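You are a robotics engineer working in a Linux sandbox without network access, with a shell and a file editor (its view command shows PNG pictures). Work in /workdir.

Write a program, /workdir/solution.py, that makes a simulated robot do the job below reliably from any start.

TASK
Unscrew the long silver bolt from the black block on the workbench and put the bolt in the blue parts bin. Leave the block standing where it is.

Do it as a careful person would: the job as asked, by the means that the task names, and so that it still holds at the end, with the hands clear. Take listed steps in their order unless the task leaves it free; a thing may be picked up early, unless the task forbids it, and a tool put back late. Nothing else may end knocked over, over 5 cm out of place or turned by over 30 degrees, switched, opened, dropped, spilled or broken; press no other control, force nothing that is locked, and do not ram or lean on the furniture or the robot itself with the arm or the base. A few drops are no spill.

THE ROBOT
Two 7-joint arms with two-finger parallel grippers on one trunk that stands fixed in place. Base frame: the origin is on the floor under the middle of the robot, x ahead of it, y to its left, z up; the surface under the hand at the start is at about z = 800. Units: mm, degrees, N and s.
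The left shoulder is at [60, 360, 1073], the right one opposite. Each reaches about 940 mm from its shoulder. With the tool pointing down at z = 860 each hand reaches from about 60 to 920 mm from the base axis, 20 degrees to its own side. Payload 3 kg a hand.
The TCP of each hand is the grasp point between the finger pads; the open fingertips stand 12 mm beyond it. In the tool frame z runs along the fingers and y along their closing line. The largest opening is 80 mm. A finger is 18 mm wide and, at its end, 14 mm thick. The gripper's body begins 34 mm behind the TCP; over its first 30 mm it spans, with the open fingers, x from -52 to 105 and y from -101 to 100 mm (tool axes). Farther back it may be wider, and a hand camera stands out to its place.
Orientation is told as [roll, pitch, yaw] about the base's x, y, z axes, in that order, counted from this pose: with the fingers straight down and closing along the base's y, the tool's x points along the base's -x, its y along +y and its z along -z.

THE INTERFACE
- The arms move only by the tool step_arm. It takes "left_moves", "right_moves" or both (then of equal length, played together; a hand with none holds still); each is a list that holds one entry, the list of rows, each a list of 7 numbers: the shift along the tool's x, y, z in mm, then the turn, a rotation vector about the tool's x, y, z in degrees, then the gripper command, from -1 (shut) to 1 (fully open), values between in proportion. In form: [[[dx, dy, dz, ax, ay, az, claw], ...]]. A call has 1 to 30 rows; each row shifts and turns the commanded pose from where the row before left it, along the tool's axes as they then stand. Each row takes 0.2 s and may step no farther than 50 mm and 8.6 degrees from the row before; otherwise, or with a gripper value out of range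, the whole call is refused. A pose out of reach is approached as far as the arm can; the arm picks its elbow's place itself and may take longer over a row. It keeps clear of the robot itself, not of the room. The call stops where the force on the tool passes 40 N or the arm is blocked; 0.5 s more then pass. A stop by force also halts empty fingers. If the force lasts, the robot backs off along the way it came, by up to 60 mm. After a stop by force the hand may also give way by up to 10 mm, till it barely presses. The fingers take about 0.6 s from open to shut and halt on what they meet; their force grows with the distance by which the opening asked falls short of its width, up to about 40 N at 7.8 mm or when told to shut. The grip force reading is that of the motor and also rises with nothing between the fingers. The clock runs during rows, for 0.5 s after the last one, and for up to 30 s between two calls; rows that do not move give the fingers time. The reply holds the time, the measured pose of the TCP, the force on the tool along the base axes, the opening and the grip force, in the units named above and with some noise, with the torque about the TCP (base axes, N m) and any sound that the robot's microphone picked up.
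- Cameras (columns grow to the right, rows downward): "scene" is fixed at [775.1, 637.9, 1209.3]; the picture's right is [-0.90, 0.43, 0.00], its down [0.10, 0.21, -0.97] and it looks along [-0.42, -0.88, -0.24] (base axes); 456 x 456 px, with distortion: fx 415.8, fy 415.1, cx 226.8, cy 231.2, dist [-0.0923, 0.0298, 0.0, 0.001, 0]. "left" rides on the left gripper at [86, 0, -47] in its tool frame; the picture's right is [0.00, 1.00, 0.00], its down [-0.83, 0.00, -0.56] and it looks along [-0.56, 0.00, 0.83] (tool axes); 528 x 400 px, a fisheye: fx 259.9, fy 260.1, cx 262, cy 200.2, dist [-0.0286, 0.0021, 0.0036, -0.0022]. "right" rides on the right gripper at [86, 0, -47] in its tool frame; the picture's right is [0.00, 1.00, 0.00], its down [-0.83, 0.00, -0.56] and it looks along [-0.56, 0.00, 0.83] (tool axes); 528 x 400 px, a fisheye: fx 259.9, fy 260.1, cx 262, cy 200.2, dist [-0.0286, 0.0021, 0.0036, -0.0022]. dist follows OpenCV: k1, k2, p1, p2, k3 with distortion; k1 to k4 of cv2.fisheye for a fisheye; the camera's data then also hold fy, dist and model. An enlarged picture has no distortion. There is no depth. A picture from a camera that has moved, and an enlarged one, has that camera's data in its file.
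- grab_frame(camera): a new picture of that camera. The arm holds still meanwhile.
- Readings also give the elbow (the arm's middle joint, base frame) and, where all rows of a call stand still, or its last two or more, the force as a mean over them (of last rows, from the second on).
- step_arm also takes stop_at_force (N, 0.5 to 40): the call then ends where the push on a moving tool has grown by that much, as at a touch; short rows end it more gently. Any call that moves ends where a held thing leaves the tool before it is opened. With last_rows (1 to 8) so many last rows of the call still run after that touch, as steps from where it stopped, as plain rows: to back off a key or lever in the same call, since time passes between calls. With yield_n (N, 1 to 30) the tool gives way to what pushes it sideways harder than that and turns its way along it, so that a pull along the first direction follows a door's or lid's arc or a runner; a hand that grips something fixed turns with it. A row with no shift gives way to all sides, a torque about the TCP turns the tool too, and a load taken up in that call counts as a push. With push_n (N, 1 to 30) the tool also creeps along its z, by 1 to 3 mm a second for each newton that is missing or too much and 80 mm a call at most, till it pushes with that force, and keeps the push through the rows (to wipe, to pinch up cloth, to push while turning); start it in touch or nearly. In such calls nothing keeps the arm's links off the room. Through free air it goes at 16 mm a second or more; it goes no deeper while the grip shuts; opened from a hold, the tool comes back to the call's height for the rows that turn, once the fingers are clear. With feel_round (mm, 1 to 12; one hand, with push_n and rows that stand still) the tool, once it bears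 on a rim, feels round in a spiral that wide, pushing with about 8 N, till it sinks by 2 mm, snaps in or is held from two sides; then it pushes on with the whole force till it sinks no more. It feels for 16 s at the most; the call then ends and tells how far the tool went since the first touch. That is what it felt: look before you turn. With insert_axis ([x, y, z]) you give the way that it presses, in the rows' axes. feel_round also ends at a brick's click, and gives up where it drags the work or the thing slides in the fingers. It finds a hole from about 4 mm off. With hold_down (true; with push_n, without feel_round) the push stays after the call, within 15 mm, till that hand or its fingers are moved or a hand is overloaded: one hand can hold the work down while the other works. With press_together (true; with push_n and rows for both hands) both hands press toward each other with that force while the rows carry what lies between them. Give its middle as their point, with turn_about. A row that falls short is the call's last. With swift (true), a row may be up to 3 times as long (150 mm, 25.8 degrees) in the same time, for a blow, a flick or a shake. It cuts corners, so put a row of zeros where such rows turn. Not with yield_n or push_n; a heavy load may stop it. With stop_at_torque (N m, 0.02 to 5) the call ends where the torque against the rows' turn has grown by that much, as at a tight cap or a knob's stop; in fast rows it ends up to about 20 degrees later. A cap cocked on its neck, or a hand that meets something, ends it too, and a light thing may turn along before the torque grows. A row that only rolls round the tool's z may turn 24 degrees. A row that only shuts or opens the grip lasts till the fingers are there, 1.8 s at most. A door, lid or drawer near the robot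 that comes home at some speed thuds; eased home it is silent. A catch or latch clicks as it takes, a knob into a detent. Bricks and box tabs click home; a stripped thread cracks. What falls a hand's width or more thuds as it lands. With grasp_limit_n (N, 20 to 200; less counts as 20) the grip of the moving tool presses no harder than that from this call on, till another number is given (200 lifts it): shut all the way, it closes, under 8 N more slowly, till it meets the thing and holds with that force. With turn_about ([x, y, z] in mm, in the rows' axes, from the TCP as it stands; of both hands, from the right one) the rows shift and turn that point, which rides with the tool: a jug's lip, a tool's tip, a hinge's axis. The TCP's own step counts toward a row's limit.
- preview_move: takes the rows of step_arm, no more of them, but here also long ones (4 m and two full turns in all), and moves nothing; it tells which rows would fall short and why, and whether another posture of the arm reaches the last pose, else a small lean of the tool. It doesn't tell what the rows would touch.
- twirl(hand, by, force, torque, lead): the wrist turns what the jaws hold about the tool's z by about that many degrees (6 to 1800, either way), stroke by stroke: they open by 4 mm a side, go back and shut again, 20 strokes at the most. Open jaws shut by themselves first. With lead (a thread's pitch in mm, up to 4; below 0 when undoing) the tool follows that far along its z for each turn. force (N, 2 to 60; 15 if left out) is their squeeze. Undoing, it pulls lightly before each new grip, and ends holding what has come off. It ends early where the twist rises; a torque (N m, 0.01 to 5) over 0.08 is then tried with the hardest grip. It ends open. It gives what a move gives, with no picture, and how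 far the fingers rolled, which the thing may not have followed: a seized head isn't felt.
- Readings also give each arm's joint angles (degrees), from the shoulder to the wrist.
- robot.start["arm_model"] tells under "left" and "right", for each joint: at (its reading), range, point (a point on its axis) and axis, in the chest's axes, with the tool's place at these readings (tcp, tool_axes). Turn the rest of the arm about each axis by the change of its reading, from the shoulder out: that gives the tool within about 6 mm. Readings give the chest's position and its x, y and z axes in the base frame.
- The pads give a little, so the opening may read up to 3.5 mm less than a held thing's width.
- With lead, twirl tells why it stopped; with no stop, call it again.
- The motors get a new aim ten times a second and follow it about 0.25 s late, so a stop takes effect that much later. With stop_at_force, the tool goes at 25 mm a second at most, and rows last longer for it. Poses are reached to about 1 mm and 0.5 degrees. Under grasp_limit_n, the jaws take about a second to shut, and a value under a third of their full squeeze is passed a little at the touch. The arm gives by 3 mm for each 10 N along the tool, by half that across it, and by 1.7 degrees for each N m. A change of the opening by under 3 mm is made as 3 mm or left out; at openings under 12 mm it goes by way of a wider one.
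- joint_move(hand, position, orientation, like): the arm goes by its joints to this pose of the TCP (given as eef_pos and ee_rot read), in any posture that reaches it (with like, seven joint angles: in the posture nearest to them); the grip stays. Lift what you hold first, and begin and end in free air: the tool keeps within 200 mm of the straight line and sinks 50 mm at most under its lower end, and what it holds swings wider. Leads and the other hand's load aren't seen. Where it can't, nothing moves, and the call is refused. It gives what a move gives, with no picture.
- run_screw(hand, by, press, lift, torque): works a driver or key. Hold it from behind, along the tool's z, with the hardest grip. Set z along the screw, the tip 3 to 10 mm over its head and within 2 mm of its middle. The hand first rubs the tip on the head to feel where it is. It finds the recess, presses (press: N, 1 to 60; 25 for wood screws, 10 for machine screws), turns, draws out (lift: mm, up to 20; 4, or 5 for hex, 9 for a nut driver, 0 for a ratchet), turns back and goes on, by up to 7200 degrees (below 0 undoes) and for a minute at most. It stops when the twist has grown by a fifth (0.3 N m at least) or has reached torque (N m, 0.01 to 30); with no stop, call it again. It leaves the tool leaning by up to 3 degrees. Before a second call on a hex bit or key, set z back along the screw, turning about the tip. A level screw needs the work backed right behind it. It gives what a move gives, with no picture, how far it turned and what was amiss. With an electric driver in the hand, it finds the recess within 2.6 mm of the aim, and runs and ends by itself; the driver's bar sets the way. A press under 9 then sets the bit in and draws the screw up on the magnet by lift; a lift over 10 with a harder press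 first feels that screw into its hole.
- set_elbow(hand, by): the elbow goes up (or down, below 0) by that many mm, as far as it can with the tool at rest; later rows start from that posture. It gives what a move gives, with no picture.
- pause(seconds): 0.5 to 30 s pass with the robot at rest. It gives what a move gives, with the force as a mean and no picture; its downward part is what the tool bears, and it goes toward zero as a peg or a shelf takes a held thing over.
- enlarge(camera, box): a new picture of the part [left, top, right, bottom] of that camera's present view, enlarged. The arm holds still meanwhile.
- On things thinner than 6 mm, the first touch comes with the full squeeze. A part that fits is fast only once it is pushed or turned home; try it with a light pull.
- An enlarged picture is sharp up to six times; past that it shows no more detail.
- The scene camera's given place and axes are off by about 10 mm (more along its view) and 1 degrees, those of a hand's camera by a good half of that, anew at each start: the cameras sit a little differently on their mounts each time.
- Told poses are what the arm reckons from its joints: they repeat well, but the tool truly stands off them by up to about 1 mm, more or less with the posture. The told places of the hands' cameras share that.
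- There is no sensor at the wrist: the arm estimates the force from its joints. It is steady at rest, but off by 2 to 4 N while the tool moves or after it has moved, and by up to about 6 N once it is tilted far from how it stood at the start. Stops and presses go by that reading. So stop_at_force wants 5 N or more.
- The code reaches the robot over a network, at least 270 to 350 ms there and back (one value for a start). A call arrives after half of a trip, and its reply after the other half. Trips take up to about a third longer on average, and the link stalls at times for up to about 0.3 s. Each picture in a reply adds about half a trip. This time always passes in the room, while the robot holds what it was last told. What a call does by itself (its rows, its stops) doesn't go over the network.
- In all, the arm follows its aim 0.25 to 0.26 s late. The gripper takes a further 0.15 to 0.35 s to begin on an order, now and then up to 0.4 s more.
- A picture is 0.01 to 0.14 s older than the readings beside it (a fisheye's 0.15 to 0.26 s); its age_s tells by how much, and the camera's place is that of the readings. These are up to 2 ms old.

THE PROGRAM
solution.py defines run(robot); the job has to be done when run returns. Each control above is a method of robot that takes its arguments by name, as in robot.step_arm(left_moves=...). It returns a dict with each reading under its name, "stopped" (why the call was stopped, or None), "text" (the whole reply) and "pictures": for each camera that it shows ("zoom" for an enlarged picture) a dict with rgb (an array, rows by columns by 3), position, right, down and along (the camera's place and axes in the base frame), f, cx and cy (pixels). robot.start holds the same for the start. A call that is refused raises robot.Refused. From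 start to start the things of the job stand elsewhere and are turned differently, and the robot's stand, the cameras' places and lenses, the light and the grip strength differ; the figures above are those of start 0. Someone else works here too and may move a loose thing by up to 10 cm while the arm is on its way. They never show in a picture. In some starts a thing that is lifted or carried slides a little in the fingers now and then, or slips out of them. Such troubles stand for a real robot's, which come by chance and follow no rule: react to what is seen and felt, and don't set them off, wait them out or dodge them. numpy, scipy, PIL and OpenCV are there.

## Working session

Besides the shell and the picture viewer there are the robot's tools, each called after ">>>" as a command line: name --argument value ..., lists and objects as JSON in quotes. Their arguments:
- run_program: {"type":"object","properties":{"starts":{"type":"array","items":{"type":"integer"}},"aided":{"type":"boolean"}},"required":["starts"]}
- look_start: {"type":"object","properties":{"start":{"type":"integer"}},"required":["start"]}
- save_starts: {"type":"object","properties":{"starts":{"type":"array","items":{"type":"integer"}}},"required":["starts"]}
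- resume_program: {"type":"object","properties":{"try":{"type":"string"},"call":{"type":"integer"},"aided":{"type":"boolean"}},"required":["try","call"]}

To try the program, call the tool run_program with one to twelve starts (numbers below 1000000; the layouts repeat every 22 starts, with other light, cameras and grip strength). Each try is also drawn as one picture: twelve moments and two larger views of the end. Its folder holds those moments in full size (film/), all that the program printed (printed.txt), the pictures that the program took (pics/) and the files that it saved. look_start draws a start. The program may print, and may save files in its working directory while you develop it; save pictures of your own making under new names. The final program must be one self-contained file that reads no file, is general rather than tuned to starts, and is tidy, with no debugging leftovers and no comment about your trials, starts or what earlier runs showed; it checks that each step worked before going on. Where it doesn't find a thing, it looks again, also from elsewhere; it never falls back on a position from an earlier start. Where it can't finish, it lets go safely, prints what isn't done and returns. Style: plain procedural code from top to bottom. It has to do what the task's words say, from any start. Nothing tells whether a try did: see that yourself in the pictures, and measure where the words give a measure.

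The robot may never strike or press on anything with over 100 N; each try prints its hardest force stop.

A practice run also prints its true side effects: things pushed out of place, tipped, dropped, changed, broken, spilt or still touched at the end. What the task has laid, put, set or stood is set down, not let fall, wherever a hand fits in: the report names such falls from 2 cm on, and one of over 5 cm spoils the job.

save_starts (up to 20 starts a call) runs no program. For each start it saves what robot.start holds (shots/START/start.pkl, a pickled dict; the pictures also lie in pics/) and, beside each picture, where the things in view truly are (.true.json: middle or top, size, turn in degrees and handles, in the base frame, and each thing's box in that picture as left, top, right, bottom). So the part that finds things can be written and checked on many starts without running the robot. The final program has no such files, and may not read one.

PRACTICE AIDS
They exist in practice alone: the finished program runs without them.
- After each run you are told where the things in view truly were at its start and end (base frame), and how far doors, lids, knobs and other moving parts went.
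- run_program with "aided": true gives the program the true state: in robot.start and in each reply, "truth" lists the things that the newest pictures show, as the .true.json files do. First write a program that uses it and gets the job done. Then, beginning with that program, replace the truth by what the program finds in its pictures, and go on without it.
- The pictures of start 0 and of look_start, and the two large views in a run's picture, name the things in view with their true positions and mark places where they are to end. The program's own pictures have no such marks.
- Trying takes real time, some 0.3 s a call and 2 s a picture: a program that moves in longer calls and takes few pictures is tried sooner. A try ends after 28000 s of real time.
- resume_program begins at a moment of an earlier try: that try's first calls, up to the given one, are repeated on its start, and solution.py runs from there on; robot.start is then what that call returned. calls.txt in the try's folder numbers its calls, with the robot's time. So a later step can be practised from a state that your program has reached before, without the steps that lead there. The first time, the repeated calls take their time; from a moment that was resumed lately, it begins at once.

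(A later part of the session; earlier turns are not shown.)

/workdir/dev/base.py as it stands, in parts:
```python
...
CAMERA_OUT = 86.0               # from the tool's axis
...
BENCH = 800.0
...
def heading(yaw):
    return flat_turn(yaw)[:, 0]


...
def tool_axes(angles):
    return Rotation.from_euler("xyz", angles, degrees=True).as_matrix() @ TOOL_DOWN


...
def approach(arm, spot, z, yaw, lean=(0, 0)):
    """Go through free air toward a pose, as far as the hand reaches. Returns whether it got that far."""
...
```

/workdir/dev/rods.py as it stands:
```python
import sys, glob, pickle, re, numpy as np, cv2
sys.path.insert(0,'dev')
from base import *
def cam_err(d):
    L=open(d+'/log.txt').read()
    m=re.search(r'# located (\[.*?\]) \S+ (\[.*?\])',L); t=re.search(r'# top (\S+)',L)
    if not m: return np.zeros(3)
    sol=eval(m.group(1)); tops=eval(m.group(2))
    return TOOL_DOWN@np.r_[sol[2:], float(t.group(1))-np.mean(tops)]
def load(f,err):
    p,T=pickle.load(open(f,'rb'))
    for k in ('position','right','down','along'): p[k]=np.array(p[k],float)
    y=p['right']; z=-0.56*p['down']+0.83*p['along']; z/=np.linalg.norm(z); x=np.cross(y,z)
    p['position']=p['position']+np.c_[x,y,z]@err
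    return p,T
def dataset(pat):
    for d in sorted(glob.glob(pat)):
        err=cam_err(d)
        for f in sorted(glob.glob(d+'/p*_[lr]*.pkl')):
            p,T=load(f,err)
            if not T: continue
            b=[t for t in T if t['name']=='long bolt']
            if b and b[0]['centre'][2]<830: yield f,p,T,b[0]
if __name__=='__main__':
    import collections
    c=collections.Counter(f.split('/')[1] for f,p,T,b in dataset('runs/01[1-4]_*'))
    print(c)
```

View /tmp/a.png

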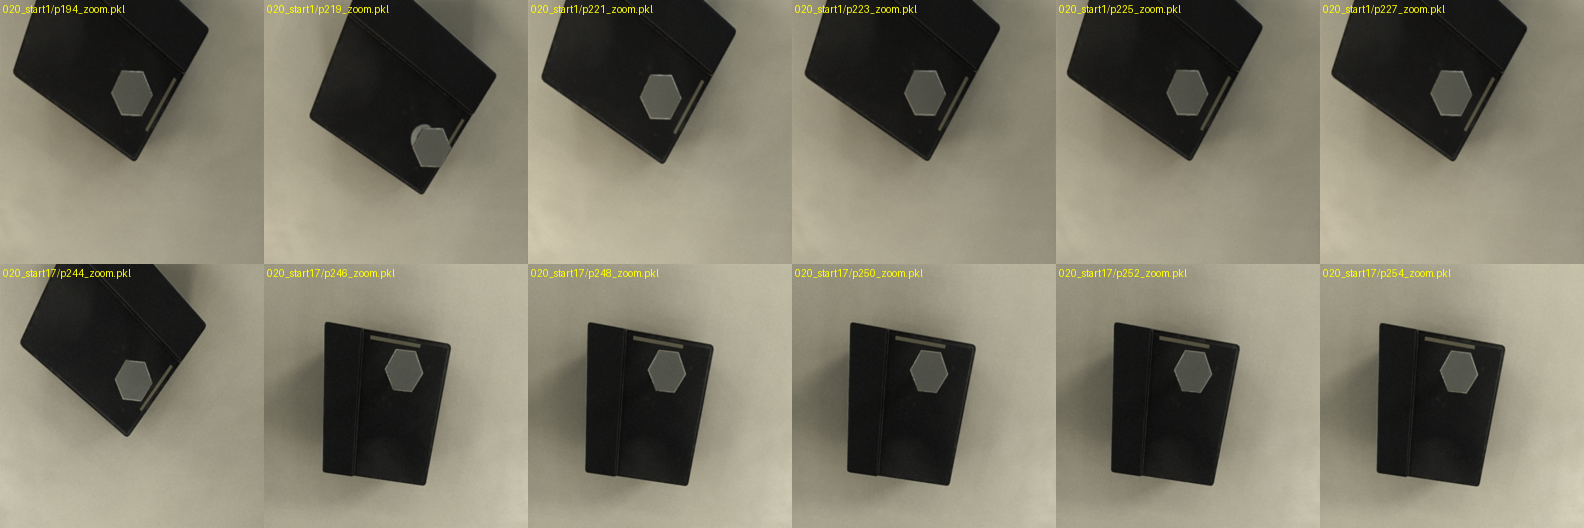

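```bash
cd /workdir && cat dev/base.py
```

```text
"""Unscrew the long bolt from the black block and lay it in the blue parts bin.

Lengths are in mm and angles in degrees; places are in the base frame.
A thing on the bench has a pose (x, y, yaw); "scene" holds the poses last seen of the block and of the bin.
A box is a pair of its lowest and its highest corner.
"""
from contextlib import suppress
from itertools import product

import cv2
import numpy as np
from scipy.optimize import least_squares
from scipy.spatial.transform import Rotation

# The robot.
SIDES = {"left": 1, "right": -1}
REACH = 707.0                   # from the shoulder to the wrist, with the elbow well short of straight
WRIST_BEHIND = 207.0            # the TCP
WRIST_ASIDE = 88.0              # of the tool's axis
FINGERTIP = 12.0                # beyond the TCP
CAMERA_OUT = 86.0               # from the tool's axis
TOOL_DOWN = np.diag([-1.0, 1.0, -1.0])
HAND_BOXES = [((-22, -101, -70), (22, 101, -34)),       # in the tool's axes: the body's end,
              ((-32, -101, -110), (32, 101, -70)),      # its wider part,
              ((-52, -17, -82), (-22, 17, -44)),        # the casing on its back
              ((70, -17, -82), (105, 17, -47))]         # and the camera

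# The things. Places on them count from the middle of the foot; the bin's low front is toward its -y.
BENCH = 800.0
BLOCK_HEIGHT = 65.5
BLOCK = np.array(list(product((-30.5, 30.5), (-27.5, 27.5), (0, BLOCK_HEIGHT))))
BLOCK_BOX = ((-31, -31, 0), (31, 31, BLOCK_HEIGHT))
BIN_HEIGHT = 76.0
BIN_FLOOR = 3.0
BIN_INSIDE = (42, 53)           # half its width and length
BIN = np.array([[side * x, y, z] for side in (-1, 1) for x, y, z in
                [(51, 48, 3), (47, 57, 15), (50.5, 67.5, BIN_HEIGHT), (0, 67.5, BIN_HEIGHT), (51, -55.5, BIN_HEIGHT),
                 (49, -67, 37), (45, -65, 16), (51, -42, 5)]])
BIN_BOX = ((-52, -69, 0), (52, 69, BIN_HEIGHT))
BIN_WALLS = [((-52, -69, 0), (-42, 69, BIN_HEIGHT)), ((42, -69, 0), (52, 69, BIN_HEIGHT)),
             ((-52, 54, 0), (52, 69, BIN_HEIGHT)), ((-52, -69, 0), (52, -58, 39)),
             ((-52, -69, 0), (52, -48, 16)), ((-52, -69, 0), (52, 69, BIN_FLOOR))]
BOLT_LENGTH = 49.0
HEAD_FLATS = 11.1
PITCH = 1.27
LYING = 4.0                     # height of a lying bolt's axis

# The way of working.
STROKE = 240                    # a multiple of the head's 60 degrees
PRESS = 8                       # N; keeps the loose block from turning along
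OVER_HEAD = 1.0                 # of the TCP, for the head to lie mid-way on the pads
CARRY_Z = BENCH + BIN_HEIGHT + BOLT_LENGTH + 18


class GiveUp(Exception):
    """A step can't be done; the text says why."""


def trace(*words):
    pass


# ---------------------------------------------------------------- geometry

def flat_turn(yaw):
    a = np.radians(yaw)
    return np.array([[np.cos(a), -np.sin(a)], [np.sin(a), np.cos(a)]])


def heading(yaw):
    return flat_turn(yaw)[:, 0]


def bearing(way):
    return np.degrees(np.arctan2(way[1], way[0]))


def nearest_angle(angle, near, period=360.0):
    return near + (angle - near + period / 2) % period - period / 2


def tool_axes(angles):
    return Rotation.from_euler("xyz", angles, degrees=True).as_matrix() @ TOOL_DOWN


def stand(corners, pose):
    """Where the corners of a thing are when it stands at that pose."""
    return np.c_[corners[:, :2] @ flat_turn(pose[2]).T + pose[:2], corners[:, 2] + BENCH]


def seen_from(pose, points):
    """The points' level places in the axes of a thing at that pose."""
    return (points[..., :2] - pose[:2]) @ flat_turn(pose[2])


def hand_points(opening):
    """Points that fill the hand, in the tool's axes."""
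    half = opening / 2
    fingers = [((-9, -half - 14, -8), (9, half + 14, FINGERTIP)), ((-9, -half - 24, -34), (9, half + 24, -8))]
    return np.array([point for box in HAND_BOXES + fingers for point in
                     product(*(np.linspace(low, high, 2 + int((high - low) / 8)) for low, high in zip(*box)))])


def lowest_level(offsets, spot, obstacles, margin):
    """How low the TCP may sink over spot, for points at these offsets from it to clear each (pose, box)."""
    level = -np.inf
    for pose, (low, high) in obstacles:
        local = seen_from(pose, offsets[:, :2] + spot)
        over = np.all((local > np.array(low[:2]) - margin) & (local < np.array(high[:2]) + margin), axis=1)
        level = max(level, BENCH + high[2] + 3 - offsets[over, 2].min(initial=np.inf))
    return level


def lens(pic):
    matrix = np.array([[pic["f"], 0, pic["cx"]], [0, pic.get("fy", pic["f"]), pic["cy"]], [0, 0, 1]], float)
    return matrix, np.array(pic.get("dist", np.zeros(5)), float)


def pixel_rays(pic, pixels):
    """The directions in which these pixels look."""
    undistort = cv2.fisheye.undistortPoints if pic.get("model") == "fisheye" else cv2.undistortPoints
    xy = undistort(np.asarray(pixels, float).reshape(-1, 1, 2), *lens(pic)).reshape(-1, 2)
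    return xy[:, :1] * pic["right"] + xy[:, 1:] * pic["down"] + pic["along"]


def project(pic, points):
    """The pixels at which a hand camera, or its enlarged picture, shows these points."""
    seen = (np.reshape(points, (-1, 3)) - pic["position"]) @ np.array([pic["right"], pic["down"], pic["along"]]).T
    matrix, dist = lens(pic)
    if pic.get("model") == "fisheye":
        off = np.maximum(np.hypot(seen[:, 0], seen[:, 1]), 1e-9)
        angle = np.arctan2(off, seen[:, 2])
        scale = angle * (1 + sum(k * angle ** (2 * i + 2) for i, k in enumerate(dist))) / off
    else:
        scale = 1 / np.maximum(seen[:, 2], 1e-9)
    return seen[:, :2] * scale[:, None] * np.diag(matrix)[:2] + matrix[:2, 2]


def on_level(pic, rays, z):
    """Where rays from the camera meet the level z."""
    return pic["position"][:2] + rays[:, :2] * ((z - pic["position"][2]) / np.minimum(rays[:, 2:], -1e-3))


# ------------------------------------------------------------------ motion

def new_arm(robot, hand):
    """All that is kept about one arm."""
    arm = {"robot": robot, "hand": hand,
           "shoulder": np.add(robot.start["chest position"], robot.start["arm_model"][hand]["point"][0]),
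           "now": robot.start,              # its last readings
           "opening": 80.0,                 # as commanded
           "camera_error": np.zeros(3),     # of the camera's told place, in the tool's axes
           "bolt": None,                    # the ends of the held bolt, in the tool's axes
           "last_held": None}               # where the hand last had the bolt
    arm["aim"] = pose_of(arm)               # the commanded pose, which the readings scatter about
    return arm


def reading(arm, name):
    return np.array(arm["now"][arm["hand"] + "_" + name], float)


def pose_of(arm):
    """x, y, z, roll, pitch, yaw of the TCP."""
    return np.r_[reading(arm, "eef_pos"), reading(arm, "ee_rot")]


def holding(arm):
    return arm["opening"] == 0 and reading(arm, "opening") > 2.5


def shortfall(arm, spot, z, angles=(0, 0, 0)):
    """The level way by which the TCP, turned so, would fall short of the spot at that height."""
    out = np.r_[spot[:2], z] - WRIST_BEHIND * tool_axes(angles)[:, 2] - arm["shoulder"]
    span = WRIST_ASIDE + np.sqrt(REACH ** 2 - out[2] ** 2)
    return out[:2] * max(0.0, 1 - span / np.linalg.norm(out[:2]))


def reaches(arm, spot, z, angles=(0, 0, 0)):
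    return not shortfall(arm, spot, z, angles).any()


def within_reach(arm, spot, z, angles):
    return np.r_[spot[:2] - shortfall(arm, spot, z, angles), z]


def easy_yaw(arm):
    """The yaw, counted on from the present one, that puts the last joint in the middle of its range."""
    model = arm["robot"].start["arm_model"][arm["hand"]]
    sense = -np.sign(np.dot(model["axis"][6], model["tool_axes"][2]))
    return pose_of(arm)[5] + sense * (np.mean(model["range"][6]) - reading(arm, "joint angles")[6])


def easy_yaws(arm, yaw):
    """Of a yaw and its opposite, those that the last joint has room for."""
    easy = easy_yaw(arm)
    return [a for a in (nearest_angle(yaw, easy), nearest_angle(yaw + 180, easy)) if abs(a - easy) < 130]


def play(arm, steps, **limits):
    """Run steps (shift and turn, in tool axes) with the opening that is set. Returns why they stopped, or None."""
    rows = [[*map(float, step), arm["opening"] / 40 - 1] for step in steps]
    for first in range(0, len(rows), 30):
        held = holding(arm)
        arm["now"] = arm["robot"].step_arm(**{arm["hand"] + "_moves": [rows[first:first + 30]]}, **limits)
        if held:
            arm["last_held"] = pose_of(arm)[:2]
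        if arm["now"]["stopped"]:
            break
    return arm["now"]["stopped"]


def move(arm, place, angles=None, step=35.0, **limits):
    """Go along a straight line, turning the way that the wrist has room for. Returns why it stopped, or None."""
    here, aim = pose_of(arm), arm["aim"]
    aim[5] = nearest_angle(aim[5], here[5])
    aim += (here - aim) * np.where(np.abs(here - aim) > 2, 1, 0.3)
    goal = np.r_[place, aim[3:] if angles is None else (*angles[:2], nearest_angle(angles[2], easy_yaw(arm)))]
    way = goal - aim
    count = int(np.ceil(max(1, np.linalg.norm(way[:3]) / step, np.linalg.norm(way[3:]) / 7)))
    frames = [tool_axes(pose[3:]) for pose in np.linspace(aim, goal, count + 1)]
    arm["aim"] = goal
    return play(arm, [[*(a.T @ way[:3] / count), *Rotation.from_matrix(a.T @ b).as_rotvec(degrees=True)]
                      for a, b in zip(frames, frames[1:])], **limits)


def rise(arm, z):
    for _ in range(3):
        here = pose_of(arm)
        if here[2] < z - 2.5:
            move(arm, within_reach(arm, here, z, here[3:]))


def change_posture(arm, spot, angles):
    """Free a joint that is at its end: go high over the spot by the joints, into a posture like the first one."""
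    robot, hand = arm["robot"], arm["hand"]
    rise(arm, BENCH + 280)
    if pose_of(arm)[2] > CARRY_Z + 50:
        with suppress(robot.Refused):
            arm["now"] = robot.joint_move(hand=hand, position=within_reach(arm, spot, BENCH + 280, angles).tolist(),
                                          orientation=nearest_angle(angles, 0).tolist(),
                                          like=robot.start[hand + "_joint angles"])
            arm["aim"] = pose_of(arm)


def approach(arm, spot, z, yaw, lean=(0, 0)):
    """Go through free air toward a pose, as far as the hand reaches. Returns whether it got that far."""
    angles = np.r_[lean, yaw].astype(float)
    place = within_reach(arm, spot, z, angles)
    for attempt in range(5):
        if attempt == 3:
            change_posture(arm, spot, angles)
        held = holding(arm)
        stopped = move(arm, place, angles)
        if stopped and holding(arm) == held:
            raise GiveUp("the %s arm was stopped on its way (%s)" % (arm["hand"], stopped))
        if np.abs(np.r_[pose_of(arm)[:3] - place, nearest_angle(pose_of(arm)[3:] - angles, 0)]).max() < 2:
            return True
    return False


def travel(arm, spot, z, yaw, lean=(0, 0)):
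    if not approach(arm, spot, z, yaw, lean):
        raise GiveUp("the %s hand couldn't get to where it was needed" % arm["hand"])


def set_opening(arm, opening):
    arm["opening"] = float(opening)
    play(arm, np.zeros((3, 6)))
    return reading(arm, "opening")


# ------------------------------------------------------------------ vision

def corrected(arm, pic):
    return dict(pic, position=pic["position"] + tool_axes(pose_of(arm)[3:]) @ arm["camera_error"])


def picture(arm):
    pic = corrected(arm, arm["robot"].grab_frame(camera=arm["hand"])["pictures"][arm["hand"]])
    arm["view"] = pic, pose_of(arm)
    return pic


def close_up(arm, point, half):
    """An enlarged picture of the pixels within half of where that point is seen; the last picture tells where."""
    (pic, then), here = arm["view"], pose_of(arm)
    pixel = project(pic, then[:3] + tool_axes(then[3:]) @ tool_axes(here[3:]).T @ (point - here[:3]))[0]
    u, v = np.clip(pixel, half, np.array(pic["rgb"].shape[1::-1]) - half).astype(int).tolist()
    box = [u - half, v - half, u + half, v + half]
    return corrected(arm, arm["robot"].enlarge(camera=arm["hand"], box=box)["pictures"]["zoom"])


def smooth(pic):
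    return cv2.GaussianBlur(pic["rgb"].astype(np.float32), (0, 0), 0.8)


def fingertip_row(pic):
    """The rows above this one never show the hand's own fingers."""
    return int(min(pic["cy"] + 0.25 * pic["f"], len(pic["rgb"])))


def is_blue(rgb):
    return rgb[..., 2] > 1.6 * rgb[..., :2].max(axis=2) + 12


def black_mask(pic):
    rgb = smooth(pic)[:fingertip_row(pic)]
    value = rgb.max(axis=2)
    bright = np.percentile(value, 75)
    return (value < 0.45 * bright) & (value - rgb.min(axis=2) < 0.12 * bright)


def disc(width):
    return cv2.getStructuringElement(cv2.MORPH_ELLIPSE, (width, width))


def outlines(mask, smallest):
    """The outer borders of a mask's blobs, the largest first."""
    mask = cv2.morphologyEx(mask.astype(np.uint8), cv2.MORPH_OPEN, np.ones((3, 3), np.uint8))
    found, _ = cv2.findContours(mask, cv2.RETR_EXTERNAL, cv2.CHAIN_APPROX_NONE)
    found = sorted((c for c in found if cv2.contourArea(c) > smallest), key=cv2.contourArea, reverse=True)
    return [c.reshape(-1, 2) for c in found]


def fit_outline(pic, outline, cut, corners):
    """Stand a thing with these corners on the bench so that it fills the outline: its pose and the misfit.

    Where the outline is cut off by the picture's edge, the thing may reach farther.
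    """
    level = BENCH + corners[:, 2].max() / 2
    seen = on_level(pic, pixel_rays(pic, outline), level)
    compass = np.array([heading(a) for a in range(0, 360, 10)])
    extent = (seen @ compass.T).max(axis=0)
    open_ended = cut[(seen @ compass.T).argmax(axis=0)]
    if open_ended.mean() > 0.6:
        return None, np.inf

    def shown(pose):
        return on_level(pic, stand(corners, pose) - pic["position"], level)

    def misfit(pose):
        over = (shown(pose) @ compass.T).max(axis=0) - extent
        return np.where(open_ended, np.minimum(over, 0), over)

    def stray(pose):
        """Corners in a notch of the outline tell the bin's front from its back."""
        inside = [cv2.pointPolygonTest(np.float32(seen), point, True) for point in shown(pose).tolist()]
        return 0 if cut.any() else np.sum(np.minimum(inside, 0) ** 2)

    best = min((least_squares(misfit, [*seen.mean(axis=0), yaw], max_nfev=25) for yaw in range(0, 360, 45)),
               key=lambda fit: fit.cost + stray(fit.x))
    return best.x, np.sqrt(2 * best.cost / np.sum(~open_ended))


def find_thing(pic, mask, corners, tolerance):
    """The pose of the blob that is shaped most like the thing, or None."""
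    fits = []
    for outline in outlines(mask, 120)[:12]:
        rays = pixel_rays(pic, outline)
        span = np.ptp(on_level(pic, rays, BENCH + corners[:, 2].max() / 2), axis=0).max()
        if rays[:, 2].max() < -0.2 and 0.7 < span / np.ptp(corners[:, :2], axis=0).max() < 2.6:
            cut = np.any((outline < 2) | (outline > np.array(mask.shape[::-1]) - 3), axis=1)
            fits.append(fit_outline(pic, outline, cut, corners))
    pose, misfit = min(fits, key=lambda fit: fit[1], default=(None, np.inf))
    trace("fit", len(corners), None if pose is None else pose.round(1).tolist(), round(float(misfit), 1))
    return pose if misfit < tolerance else None


def find_block(pic):
    return find_thing(pic, black_mask(pic), BLOCK, 5.0)


def find_bin(pic):
    return find_thing(pic, is_blue(smooth(pic)), BIN, 8.0)


def find_head(pic):
    """The bolt's head as a bright spot on the block, seen from above.

    Returns the slope of the ray to its middle, its width as a slope, the yaw of a corner,
    and how like a hexagon it is (1 at best); or None.
    """
    black = black_mask(pic)
    blobs = outlines(black, 0.03 * black.size)
    if not blobs:
        return None
    block = cv2.fillConvexPoly(np.zeros(black.shape, np.uint8), cv2.convexHull(blobs[0]), 1)
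    grey = smooth(pic)[:len(black)].mean(axis=2)
    dark = np.median(grey[black & (block > 0)])
    depth = cv2.distanceTransform(block & (grey > dark + 0.15 * (np.percentile(grey, 75) - dark)), cv2.DIST_L2, 5)
    radius = depth.max()
    if radius < 6:
        return None
    off = np.linalg.norm(np.indices(black.shape).T - np.unravel_index(depth.argmax(), depth.shape), axis=2).T
    bright = np.median(grey[off < 0.8 * radius])
    spots = outlines((grey > dark + 0.45 * (bright - dark)) & (block > 0) & (off < 1.7 * radius), radius ** 2)
    if not spots:
        return None
    rays = pixel_rays(pic, spots[0])
    border = rays[:, :2] / -rays[:, 2:]
    moments = cv2.moments(np.float32(border * 1000))
    middle = np.array([moments["m10"], moments["m01"]]) / moments["m00"] / 1000
    width = np.sqrt(moments["m00"] / np.sin(np.pi / 3)) / 1000
    spokes = (border - middle) @ np.array([1, 1j])
    around = np.linspace(-np.pi, np.pi, 180, endpoint=False)
    profile = np.interp(around, np.angle(spokes), np.abs(spokes), period=2 * np.pi)
    sixth = np.mean(profile * np.exp(6j * around))
    return middle, width, np.degrees(np.angle(sixth)) / 6, 2 * abs(sixth) ** 2 / np.var(profile)


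def plan_view(pic, spot, half, level):
    """What lies round a spot at that level as seen from straight above, a pixel for each mm; and each pixel's place."""
    places = np.insert(spot[:2] + np.mgrid[-half:half, -half:half].T.astype(float), 2, level, axis=2)
    pixels = project(pic, places).reshape(2 * half, 2 * half, 2)
    return cv2.remap(smooth(pic)[:fingertip_row(pic)], np.float32(pixels), None, cv2.INTER_LINEAR), places


def blobs_in_plan(mask, places):
    """The two ends, the length and the width of each blob in a plan view, the nearest to its middle first."""
    blobs = []
    for outline in outlines(cv2.morphologyEx(mask.astype(np.uint8), cv2.MORPH_CLOSE, disc(5)), 70):
        points = places[outline[:, 1], outline[:, 0]]
        middle = points.mean(axis=0)
        axes = np.linalg.svd(points - middle, full_matrices=False)[2]
        along, across, _ = axes @ (points - middle).T
        blobs.append((middle + np.outer([along.min(), along.max()], axes[0]), np.ptp(along), np.ptp(across)))
    return sorted(blobs, key=lambda blob: np.linalg.norm(blob[0].mean(axis=0) - places.mean(axis=(0, 1))))


def dark_on_bench(pic, spot, half):
    """The blobs round that spot that are darker than the bare bench beside them, and no larger than the bolt."""
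    plan, places = plan_view(pic, spot, half, BENCH + LYING)
    shade = plan[..., 2]
    ground, bright = cv2.morphologyEx(shade, cv2.MORPH_CLOSE, disc(21)), np.percentile(shade, 80)
    solid = is_blue(plan) | (cv2.medianBlur(np.uint8(shade), 21) < 0.4 * bright) | (shade < 0.24 * bright)
    dark = (shade < 0.84 * ground) & (cv2.dilate(np.uint8(solid), disc(5)) == 0)
    return [(ends, length, width) for ends, length, width in blobs_in_plan(dark, places)
            if length < BOLT_LENGTH + 13 and 7 < width < 2 * HEAD_FLATS]


def find_bolt_on_bench(pic, spot, may_stand):
    """The ends of a bolt that lies, or stands, on the bench near that spot, seen from above; or None."""
    for ends, length, width in dark_on_bench(pic, spot, 70):
        trace("blob", ends.mean(axis=0).round().tolist(), round(length), round(width))
        if width > HEAD_FLATS - 2 and length > BOLT_LENGTH - 8:
            return ends
        if may_stand and width > HEAD_FLATS and length < 2 * HEAD_FLATS:
            place = on_level(pic, ends.mean(axis=0, keepdims=True) - pic["position"], BENCH + 0.75 * BOLT_LENGTH)[0]
            return np.array([[*place, BENCH + BOLT_LENGTH], [*place, BENCH]])
    return None


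def find_bolt_on_block(pic, block):
    """The ends of as much of a bolt as lies on the block's top, or None."""
    plan, places = plan_view(pic, block, 60, BENCH + BLOCK_HEIGHT + LYING)
    grey = plan.mean(axis=2)
    on_top = np.all(np.abs(seen_from(block, places)) < BLOCK[-1, :2] - 3, axis=2)
    bright = grey > np.percentile(grey[on_top], 30) + 0.15 * np.percentile(grey, 75)
    return next((ends for ends, length, width in blobs_in_plan(bright & on_top, places)
                 if length > BOLT_LENGTH / 2 and width < length / 2), None)


def on_bin_floor(bin_, points, margin):
    return np.all(np.abs(seen_from(bin_, points)) < np.array(BIN_INSIDE) - margin, axis=-1)


def lies_in_bin(pic, bin_):
    """Whether something narrow and paler than the blue lies on the bin's floor."""
    plan, places = plan_view(pic, bin_, 90, BENCH + BIN_FLOOR + LYING)
    paleness = plan[..., :2].max(axis=2) / (plan[..., 2] + 1)
    narrow = (cv2.morphologyEx(paleness, cv2.MORPH_TOPHAT, disc(17)) > 0.15) & on_bin_floor(bin_, places, -3)
    trace("in bin", [cv2.contourArea(o) for o in outlines(narrow, 5)])
    return bool(outlines(narrow, 50))
```

```bash
cd /workdir && cat dev/steps.py; cat dev/log.py; cat dev/t_drop.py
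```

```text
# -------------------------------------------------------- finding the head

def look_round(arms, finders):
    """Look down from high above the bench, from place after place, till each finder has found its thing."""
    found = [None] * len(finders)
    for x, y in [(380, 220), (520, 200), (300, 380), (560, 420)]:
        for arm in arms:
            rise(arm, BENCH + 250)
            approach(arm, np.array([x, SIDES[arm["hand"]] * y]), BENCH + 350, 0)
            pic = picture(arm)
            found = [finder(pic) if pose is None else pose for finder, pose in zip(finders, found)]
        if all(pose is not None for pose in found):
            break
    return found


def park(arm):
    rise(arm, BENCH + 250)
    approach(arm, np.array([300, SIDES[arm["hand"]] * 480]), BENCH + 350, 0)


def sight_head(arm, spot, yaw):
    """Bring the camera straight over the head. Returns its place, its top's level and a corner's yaw, or None."""
    for _ in range(5):
        approach(arm, spot + CAMERA_OUT * heading(yaw), BENCH + 195, yaw)
        pic = close_up(arm, np.r_[spot, BENCH + BLOCK_HEIGHT], 70)
        head = find_head(pic)
        trace("head", head and np.r_[head].round(3).tolist())
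        if head is None:
            return None
        slope, width, corner, likeness = head
        distance = HEAD_FLATS / width
        spot = pic["position"][:2] + slope * np.clip(distance, 120, 160)
        if np.linalg.norm(slope) < 0.025 and likeness > 0.6:
            return spot, pic["position"][2] - distance, corner
    return None


def locate_head(arm, block):
    """The head's place, its top's level and a corner's yaw, and the camera's level error; or None.

    That error turns with the hand, so sightings from three sides tell it from the head's place.
    """
    yaws = [yaw for yaw in easy_yaw(arm) + np.arange(120, -121, -40)
            if reaches(arm, block[:2] + (CAMERA_OUT + 20) * heading(yaw), BENCH + 195)]
    if len(yaws) < 3:
        return None
    yaws = [yaws[0], yaws[len(yaws) // 2], yaws[-1]]
    sights = []
    for yaw in yaws:
        sights.append(sight_head(arm, sights[-1][0] if sights else block[:2], yaw))
        if sights[-1] is None:
            return None
    spots, tops, corners = zip(*sights)
    system = np.vstack([np.c_[np.eye(2), -flat_turn(yaw)] for yaw in yaws])
    solution = np.linalg.lstsq(system, np.concatenate(spots), rcond=None)[0]
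    trace("located", solution.round(1).tolist(), np.abs(system @ solution - np.concatenate(spots)).max().round(2), np.round(tops, 1).tolist())
    if np.abs(system @ solution - np.concatenate(spots)).max() > 1.0:
        return None
    return solution[:2], np.mean(tops), corners[-1], solution[2:]


def reach_head(arm, scene):
    """Feel the head's top and bring the open fingers round it, square to two flats. Returns its place, or None."""
    rise(arm, BENCH + 200)
    approach(arm, scene["block"], BENCH + 240, 0)
    block = find_block(picture(arm))
    head = None if block is None else locate_head(arm, block)
    if head is None:
        return None
    spot, top, corner, error = head
    set_opening(arm, 0)
    travel(arm, spot, top + FINGERTIP + 45, nearest_angle(corner, easy_yaw(arm) - STROKE / 2, 60))
    touched = (move(arm, np.r_[spot, top + FINGERTIP + 18], stop_at_force=8)
               or move(arm, np.r_[spot, top + FINGERTIP - 22], step=1.5, stop_at_force=5))
    felt = pose_of(arm)[2] - FINGERTIP
    trace("top", felt)
    rise(arm, felt + FINGERTIP + 10)
    if not touched or abs(felt - top) > 22 or felt < BENCH + BLOCK_HEIGHT + 10:
        return None
    arm["camera_error"] += TOOL_DOWN @ np.r_[error, felt - top]
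    scene["block"] = block + np.r_[error, 0]
    set_opening(arm, 22)
    return None if move(arm, np.r_[spot, felt + OVER_HEAD], stop_at_force=8) else np.r_[spot, felt]


# -------------------------------------------------------------- unscrewing

def block_turned(arm, spot, block):
    """By how much the block has turned about the bolt since it stood at that pose; 0 if it isn't made out."""
    seen = find_block(picture(arm))
    if seen is None:
        return 0.0
    swing = nearest_angle(bearing(seen[:2] - spot) - bearing(block[:2] - spot), STROKE / 2)
    return nearest_angle(seen[2] - block[2], swing, 90)


def turn_block(arm, by):
    """Lift the block just off the bench by its bolt, turn it and set it down."""
    place, angles = pose_of(arm)[:3], np.array([0, 0, pose_of(arm)[5] + by])
    rise(arm, place[2] + 7)
    move(arm, place + [0, 0, 7], angles)
    move(arm, place, step=3)


def comes_out(arm, spot):
    """Lift the bolt a little. If it is still threaded the block follows, and looks the same round the hole."""
    place, before = pose_of(arm)[:3], picture(arm)
    rise(arm, place[2] + 14)
    u, v = project(before, np.r_[spot, BENCH + BLOCK_HEIGHT])[0].astype(int)
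    likeness = cv2.matchTemplate(smooth(picture(arm))[v - 27:v + 8, u - 25:u + 25],
                                 smooth(before)[v - 22:v + 3, u - 20:u + 20], cv2.TM_CCOEFF_NORMED).max()
    trace("likeness", likeness)
    if likeness > 0.85:
        move(arm, place, step=3)
    return likeness <= 0.85


def unscrew(arm, head, block):
    """Turn the bolt out stroke by stroke, by one turn more than its length needs. Returns whether it came out."""
    spot, top, free_top = head[:2], head[2], BENCH + BLOCK_HEIGHT + BOLT_LENGTH
    to_go = 0 if top > free_top - 1 else 60 * round(6 * ((free_top - top) / PITCH + 1))
    press = PRESS
    for _ in range(to_go // STROKE + 10):
        if not HEAD_FLATS - 3.5 < set_opening(arm, 0) < HEAD_FLATS + 2.5:
            break
        if to_go:
            turn = to_go % STROKE or STROKE
            if play(arm, [np.zeros(6)] * 5 + [[0, 0, 0, 0, 0, -10]] * (turn // 10), push_n=press):
                break
            arm["aim"][5] += turn
            turned = block_turned(arm, spot, block)
            trace("stroke", turn, round(pose_of(arm)[2], 1), round(turned))
            if abs(turned) > 15:
                turn_block(arm, -turned)
                turn, press = turn - 60 * round(turned / 60), min(press + 3, 2 * PRESS)
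            to_go, top = max(0, to_go - turn), min(top + PITCH * turn / 360, free_top)
        if not to_go:
            if comes_out(arm, spot):
                arm["bolt"] = np.array([[0, 0, OVER_HEAD], [0, 0, OVER_HEAD + BOLT_LENGTH]])
                return True
            to_go = STROKE
        set_opening(arm, 21)
        travel(arm, spot, top + OVER_HEAD, nearest_angle(arm["aim"][5], easy_yaw(arm) - STROKE / 2, 60))
    set_opening(arm, 30)
    return False


def take_out(arm, scene):
    """Get the bolt that stands in the block into the hand. Returns whether it came out."""
    head = reach_head(arm, scene)
    return head is not None and unscrew(arm, head, scene["block"])


# ----------------------------------------------------------------- the bin

def sight_bin(arm, other, scene):
    """Go over the bin, looking again till it is seen where it was expected. Returns that picture."""
    rise(arm, CARRY_Z)
    for _ in range(6):
        spot, along = scene["bin"][:2], scene["bin"][2]
        yaw = min(easy_yaws(arm, along),
                  key=lambda a: (not reaches(arm, spot + 45 * heading(a), CARRY_Z), abs(a - easy_yaw(arm))))
        approach(arm, spot + 45 * heading(yaw), CARRY_Z, yaw)
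        pic = picture(arm)
        seen = find_bin(pic)
        if seen is not None and np.linalg.norm(seen[:2] - spot) < 12 and abs(nearest_angle(seen[2] - along, 0)) < 20:
            scene["bin"] = seen
            return pic
        if seen is None:
            rise(arm, BENCH + 300)
            seen = find_bin(picture(arm))
        if seen is None:
            seen, = look_round([arm, other], [find_bin])
            park(other)
        if seen is None:
            break
        scene["bin"] = seen
    raise GiveUp("the blue bin wasn't found again")


def plan_release(arm, scene, opening, upright):
    """The place and angles of the TCP that bring the held bolt lowest into the bin, and its height over the floor."""
    bin_, hand = scene["bin"], hand_points(opening)
    obstacles = [(bin_, wall) for wall in BIN_WALLS] + [(scene["block"], BLOCK_BOX)]
    plans = []
    for angles in product((0, -9, 9, -18, 18), (0, -15, 15), easy_yaws(arm, bin_[2])):
        offsets, ends = hand @ tool_axes(angles).T, arm["bolt"] @ tool_axes(angles).T
        touch = BENCH + BIN_FLOOR - ends[:, 2].min()
        lean_cost = 0.1 * abs(angles[1]) + upright * np.hypot(*angles[:2])
        for x, y in product((0, -15, 15, -27, 27), (0, -10, 10, -20, 20, 30)):
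            spot = bin_[:2] + flat_turn(bin_[2]) @ [x, y]
            if reaches(arm, spot, CARRY_Z, angles) and on_bin_floor(bin_, ends[:, :2] + spot, 6).all():
                level = max(touch, lowest_level(offsets, spot, obstacles, 2.5))
                cost = level + ends[:, 2].mean() + lean_cost + 0.03 * np.hypot(x, y)
                plans.append((cost, np.r_[spot, level], angles, level - touch))
    if not plans:
        raise GiveUp("the blue bin is out of reach")
    return min(plans, key=lambda plan: plan[0])[1:]


def lay_down(arm, scene, upright):
    """Lower the bolt onto the bin's floor and let go. A leaning hand makes it lie down, an upright one needs less room.

    The bolt is kept if something stops the hand too high.
    """
    opening = min(80, reading(arm, "opening") + 8)
    place, angles, gap = plan_release(arm, scene, opening, upright)
    trace("release", seen_from(scene["bin"], place).round().tolist(), place[2].round(1), np.round(angles).tolist(), round(gap, 1))
    travel(arm, place, CARRY_Z, angles[2], angles[:2])
    if holding(arm) and not move(arm, place + [0, 0, 18], stop_at_force=8):
        move(arm, place - [0, 0, 2], step=1, stop_at_force=5)
    if holding(arm) and pose_of(arm)[2] - place[2] + gap < 30:
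        set_opening(arm, opening)
        move(arm, pose_of(arm)[:3] + [0, 0, 20], step=2)


# --------------------------------------------------- a bolt that slipped out

def look_down(arm, spot, toward=None):
    """A picture from nearly straight over the spot; if asked, from its side that is away from another place."""
    spot, easy, z = spot[:2], easy_yaw(arm), BENCH + 200
    best = easy if toward is None else bearing(toward[:2] - spot)
    yaw = min(easy + np.arange(-135, 136, 15),
              key=lambda a: (np.linalg.norm(shortfall(arm, spot + 60 * heading(a), z)), abs(nearest_angle(a - best, 0))))
    approach(arm, spot + 60 * heading(yaw), z, yaw)
    return picture(arm)


def search_bench(arm, scene):
    """Look where the bolt was last held, then all round, and closely at what may be it. Returns its ends, or None."""
    near = arm["last_held"]
    for view in [near] + [near + 150 * heading(a) for a in range(0, 360, 60)]:
        approach(arm, view, BENCH + 280, easy_yaw(arm))
        blobs = dark_on_bench(picture(arm), view, 180)
        trace("blobs", [(b[0].mean(axis=0)[:2].round().tolist(), round(b[1]), round(b[2])) for b in blobs])
        for ends, length, _ in sorted(blobs, key=lambda blob: -blob[1])[:4]:
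            spot = ends.mean(axis=0)[:2]
            may_stand = np.linalg.norm(spot - near) < 90        # only a bolt that fell straight down can stand
            if may_stand or length > 0.7 * BOLT_LENGTH:
                neighbour = min(scene.values(), key=lambda pose: np.linalg.norm(pose[:2] - spot))
                ends = find_bolt_on_bench(look_down(arm, spot, neighbour), spot, may_stand)
                if ends is not None:
                    return ends
    return None


def plan_grip(arm, scene, ends):
    """The place, angles and opening for taking a standing bolt by its top, or a lying one across or end to end."""
    middle, along = ends.mean(axis=0), bearing(ends[1] - ends[0])
    if ends[0, 2] > ends[1, 2] + LYING:
        floor, leans, grips = ends[0, 2] + OVER_HEAD - FINGERTIP, (0,), [(skew, 0, 30) for skew in range(0, 180, 30)]
    else:
        floor, leans = middle[2] - LYING, (0, -20, 20, 40)
        grips = [(skew, shift, 30) for skew in (0, -15, 15, -30, 30) for shift in (0, -12, 12)] + [(90, 0, 66)]
    obstacles = [(scene["bin"], BIN_BOX)] + [(scene["block"], BLOCK_BOX)] * int(floor < BENCH + BLOCK_HEIGHT - 1)
    plans = []
    for skew, shift, opening in grips:
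        hand = hand_points(opening)
        for angles in product((0,), leans, easy_yaws(arm, along + skew)):
            offsets = hand @ tool_axes(angles).T
            level = floor - offsets[:, 2].min()
            tips = offsets[offsets[:, 2] + level < floor + 6].mean(axis=0)
            spot = middle[:2] + shift * heading(along) - tips[:2]
            margins = [m for m in (9, 6, 3, 0, -4, -8, -12) if lowest_level(offsets, spot, obstacles, m) < level]
            if margins and reaches(arm, spot, CARRY_Z, angles):
                cost = min(abs(skew), 45) + abs(angles[1]) / 2 + abs(shift) / 2 + 0.8 * (9 - margins[0]) ** 2
                plans.append((cost, np.r_[spot, level], angles, opening))
    trace("grip", plans and [np.round(p, 1).tolist() for p in min(plans, key=lambda plan: plan[0])])
    if not plans:
        raise GiveUp("the bolt slipped out and lies where the hand can't take it")
    return min(plans, key=lambda plan: plan[0])[1:]


def pick_up(arm, scene, ends):
    """Feel with the fingertips for what the bolt lies on, and shut them just above it."""
    place, angles, opening = plan_grip(arm, scene, ends)
    set_opening(arm, opening)
    travel(arm, place, CARRY_Z, angles[2], angles[:2])
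    if not (move(arm, place + [0, 0, 25], stop_at_force=8) or move(arm, place + [0, 0, 4], step=3, stop_at_force=6)):
        move(arm, place - [0, 0, 4], step=0.7, stop_at_force=5)
    if pose_of(arm)[2] < place[2] + 3:
        move(arm, np.r_[place[:2], pose_of(arm)[2] + 1])
        set_opening(arm, 0)
        arm["bolt"] = (ends - pose_of(arm)[:3]) @ tool_axes(angles)
        move(arm, place + [0, 0, 25], step=5)


def recover(arm, scene):
    """Try to take the bolt again: from the block's top, from the bench or out of its hole. Returns if it was found."""
    pic = look_down(arm, scene["block"])
    block = find_block(pic)
    if block is not None:
        scene["block"] = block
    ends = find_bolt_on_block(pic, scene["block"])
    if ends is None:
        ends = search_bench(arm, scene)
    trace("FOUND", None if ends is None else [ends.mean(axis=0).round().tolist(), round(bearing(ends[1] - ends[0])), seen_from(scene["bin"], ends).round().tolist()])
    if ends is None:
        return take_out(arm, scene)
    pick_up(arm, scene, ends)
    trace("PICKED", holding(arm), reading(arm, "opening"))
    return True


# ----------------------------------------------------------------- the job

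def get_bolt(arms):
    """Unscrew the bolt with the arm that is better placed. Returns that arm, the other one and the scene."""
    for _ in range(4):
        block, bin_ = look_round(arms, [find_block, find_bin])
        if block is None or bin_ is None:
            raise GiveUp("the %s wasn't found" % ("black block" if block is None else "blue bin"))
        scene = {"block": block, "bin": bin_}
        arm, other = sorted(arms, key=lambda a: max(np.linalg.norm((pose - a["shoulder"])[:2]) for pose in (block, bin_)))
        park(other)
        if take_out(arm, scene):
            return arm, other, scene
    raise GiveUp("the bolt couldn't be found or turned out")


def bring_to_bin(arm, other, scene):
    """Lay the bolt in the bin, taking it again whenever it slips out, till it is seen to lie there."""
    misses, hindered = 0, False
    for _ in range(24):
        pic = sight_bin(arm, other, scene)
        if holding(arm):
            lay_down(arm, scene, upright=hindered)
            hindered = holding(arm) and not hindered
        elif lies_in_bin(pic, scene["bin"]) or lies_in_bin(look_down(arm, scene["bin"]), scene["bin"]):
            return
        elif not recover(arm, scene):
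            misses += 1
            if misses == 3:
                raise GiveUp("the bolt left the fingers and wasn't found again")
    raise GiveUp("the bolt couldn't be brought into the bin")


def let_go(arm):
    """Set down what the hand holds on what is under it, and draw the hand clear."""
    if holding(arm):
        move(arm, np.r_[pose_of(arm)[:2], BENCH + FINGERTIP], step=4, stop_at_force=5)
        set_opening(arm, min(80, reading(arm, "opening") + 14))
    rise(arm, BENCH + 250)


def run(robot):
    arms = [new_arm(robot, hand) for hand in SIDES]
    try:
        arm, other, scene = get_bolt(arms)
        bring_to_bin(arm, other, scene)
    except (GiveUp, robot.Refused) as why:
        print("Not done: the bolt isn't in the blue bin, because %s." % why)
    for arm in arms:
        let_go(arm)


import pickle as _pickle
_log = open('log.txt', 'w')
def trace(*words):
    print('   #', *words, file=_log, flush=True)
class _Proxy:
    def __init__(s, robot):
        s._r = robot; s.start = robot.start; s.Refused = robot.Refused; s.n = 0; s.last = {}
        s._truth(robot.start)
    def _truth(s, r):
        T = [t for t in r.get('truth', []) if t['name'] in ('long bolt', 'test block') or (t['name'] == 'parts bin' and t['centre'][1] > -420)]
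        if T: print('   T', '; '.join('%s %s y%s t%s' % (t['name'].split()[1], [int(c) for c in t['centre']], int(t['yaw']), t['tilt']) for t in sorted(T, key=lambda t: t['name'])), file=_log, flush=True)
    def __getattr__(s, name):
        f = getattr(s._r, name)
        def g(**kw):
            r = f(**kw); s.n += 1
            h = kw.get('hand') or kw.get('camera') or ('left' if 'left_moves' in kw else 'right')
            a = {k: (len(v[0]) if k.endswith('moves') else v) for k, v in kw.items() if k not in ('hand', 'camera')}
            if h+'_eef_pos' in r:
                print(s.n, r['t'], name, h[0], a, r[h+'_eef_pos'], r[h+'_ee_rot'], 'F', r[h+'_contact_force'], 'o', r[h+'_opening'], r[h+'_finger_force'], 'j7', r[h+'_joint angles'][6], r.get('fingers rolled', ''), r.get('strokes', ''), r['stopped'] or '', [l for l in r['text'].split('\n') if 'sound' in l or 'heard' in l or 'short' in l] or '', file=_log, flush=True)
            else:
                print(s.n, name, h[0], a, file=_log, flush=True)
                for c, p in r.get('pictures', {}).items():
                    _pickle.dump((p, r.get('truth')), open('p%03d_%s.pkl' % (s.n, c), 'wb'))
                s._truth(r)
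            return r
        return g
_run = run
def run(robot):
    _run(_Proxy(robot))


_play = play
_state = {"drops": DROPS, "rng": None, "budget": None}
def play(arm, steps, **limits):
    S = _state
    if S["rng"] is None:
        S["rng"] = np.random.default_rng(int(abs(pose_of(arm)[0] * 1000)) + SEED)
    steps = np.array(steps, float)
    lengths = np.linalg.norm(steps[:, :3], axis=1)
    if S["drops"] and holding(arm) and arm["bolt"] is not None and not limits and lengths.max() > 8 and arm.get('bolt') is not None:
        if S["budget"] is None:
            up = max(0, CARRY_Z - pose_of(arm)[2])
            S["budget"] = S["rng"].uniform(0, up + 5) if (MODE == "rise" and S["drops"] == DROPS) else S["rng"].uniform(0.6 * up, up + FAR)
        k = int(np.searchsorted(np.cumsum(lengths), S["budget"]))
        if k < len(steps):
            k = max(0, k - 1)
            wide = min(80, reading(arm, "opening") + 14) / 40 - 1
            rows = [[*s, -1 if i < k else wide] for i, s in enumerate(steps[:k + 3].tolist())]
            rows = rows[-28:] + [[0] * 6 + [wide]] + [[0] * 6 + [-1]]
            arm["now"] = arm["robot"].step_arm(**{arm["hand"] + "_moves": [rows]})
            arm["last_held"] = pose_of(arm)[:2]
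            S["drops"] -= 1; S["budget"] = None
            trace("DROP", pose_of(arm).round().tolist())
            return "injected drop"
        S["budget"] -= lengths.sum()
    return _play(arm, steps, **limits)
```

```bash
cd /workdir && python - <<'E'
p='dev/steps.py'
s=open(p).read()
s=s.replace('''    for _ in range(5):
        approach(arm, spot + CAMERA_OUT * heading(yaw), BENCH + 195, yaw)
''','''    to_camera = tool_axes((0, 0, yaw)) @ (arm["camera_error"] + [CAMERA_OUT, 0, 0])
    for _ in range(5):
        approach(arm, spot - to_camera[:2], BENCH + 195, yaw)
''')
open(p,'w').write(s)
E
cat dev/lift.py; ls runs | tail -30
```

```text
import sys
sys.path.insert(0,'dev')
from rods import *
for d in sorted(glob.glob(sys.argv[1])):
    L=open(d+'/log.txt').read().split('\n'); err=cam_err(d); ns=[]
    for l in L:
        if 'grab_frame' in l: ns.append(int(l.split()[0]))
        if '# likeness' in l:
            (a,Ta),(b,Tb)=[load(glob.glob(d+'/p%03d_*.pkl'%n)[0],err) for n in ns[-2:]]
            zb=[t['centre'][2] for t in Tb if t['name']=='test block'] if Tb else None
            ma,mb=black_mask(a),black_mask(b)
            pa,pb=find_block(a),find_block(b)
            print(d[5:],l.split()[-1][:5],'dz %.0f'%(b['position'][2]-a['position'][2]),'blockz',zb,'shift',None if pa is None or pb is None else np.linalg.norm(pa[:2]-pb[:2]).round(1), 'area %.2f'%(cv2.contourArea(outlines(mb,100)[0])/cv2.contourArea(outlines(ma,100)[0])))
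013_start13
013_start16
013_start17
013_start4
013_start7
013_start8
014_start14
014_start15
014_start18
014_start20
014_start21
015_start14
015_start15
015_start18
015_start20
015_start21
016_start4
017_start1
017_start19
017_start2
017_start5
017_start6
017_start9
018_start7
019_start1
020_start1
020_start17
020_start3
020_start6
020_start9
```

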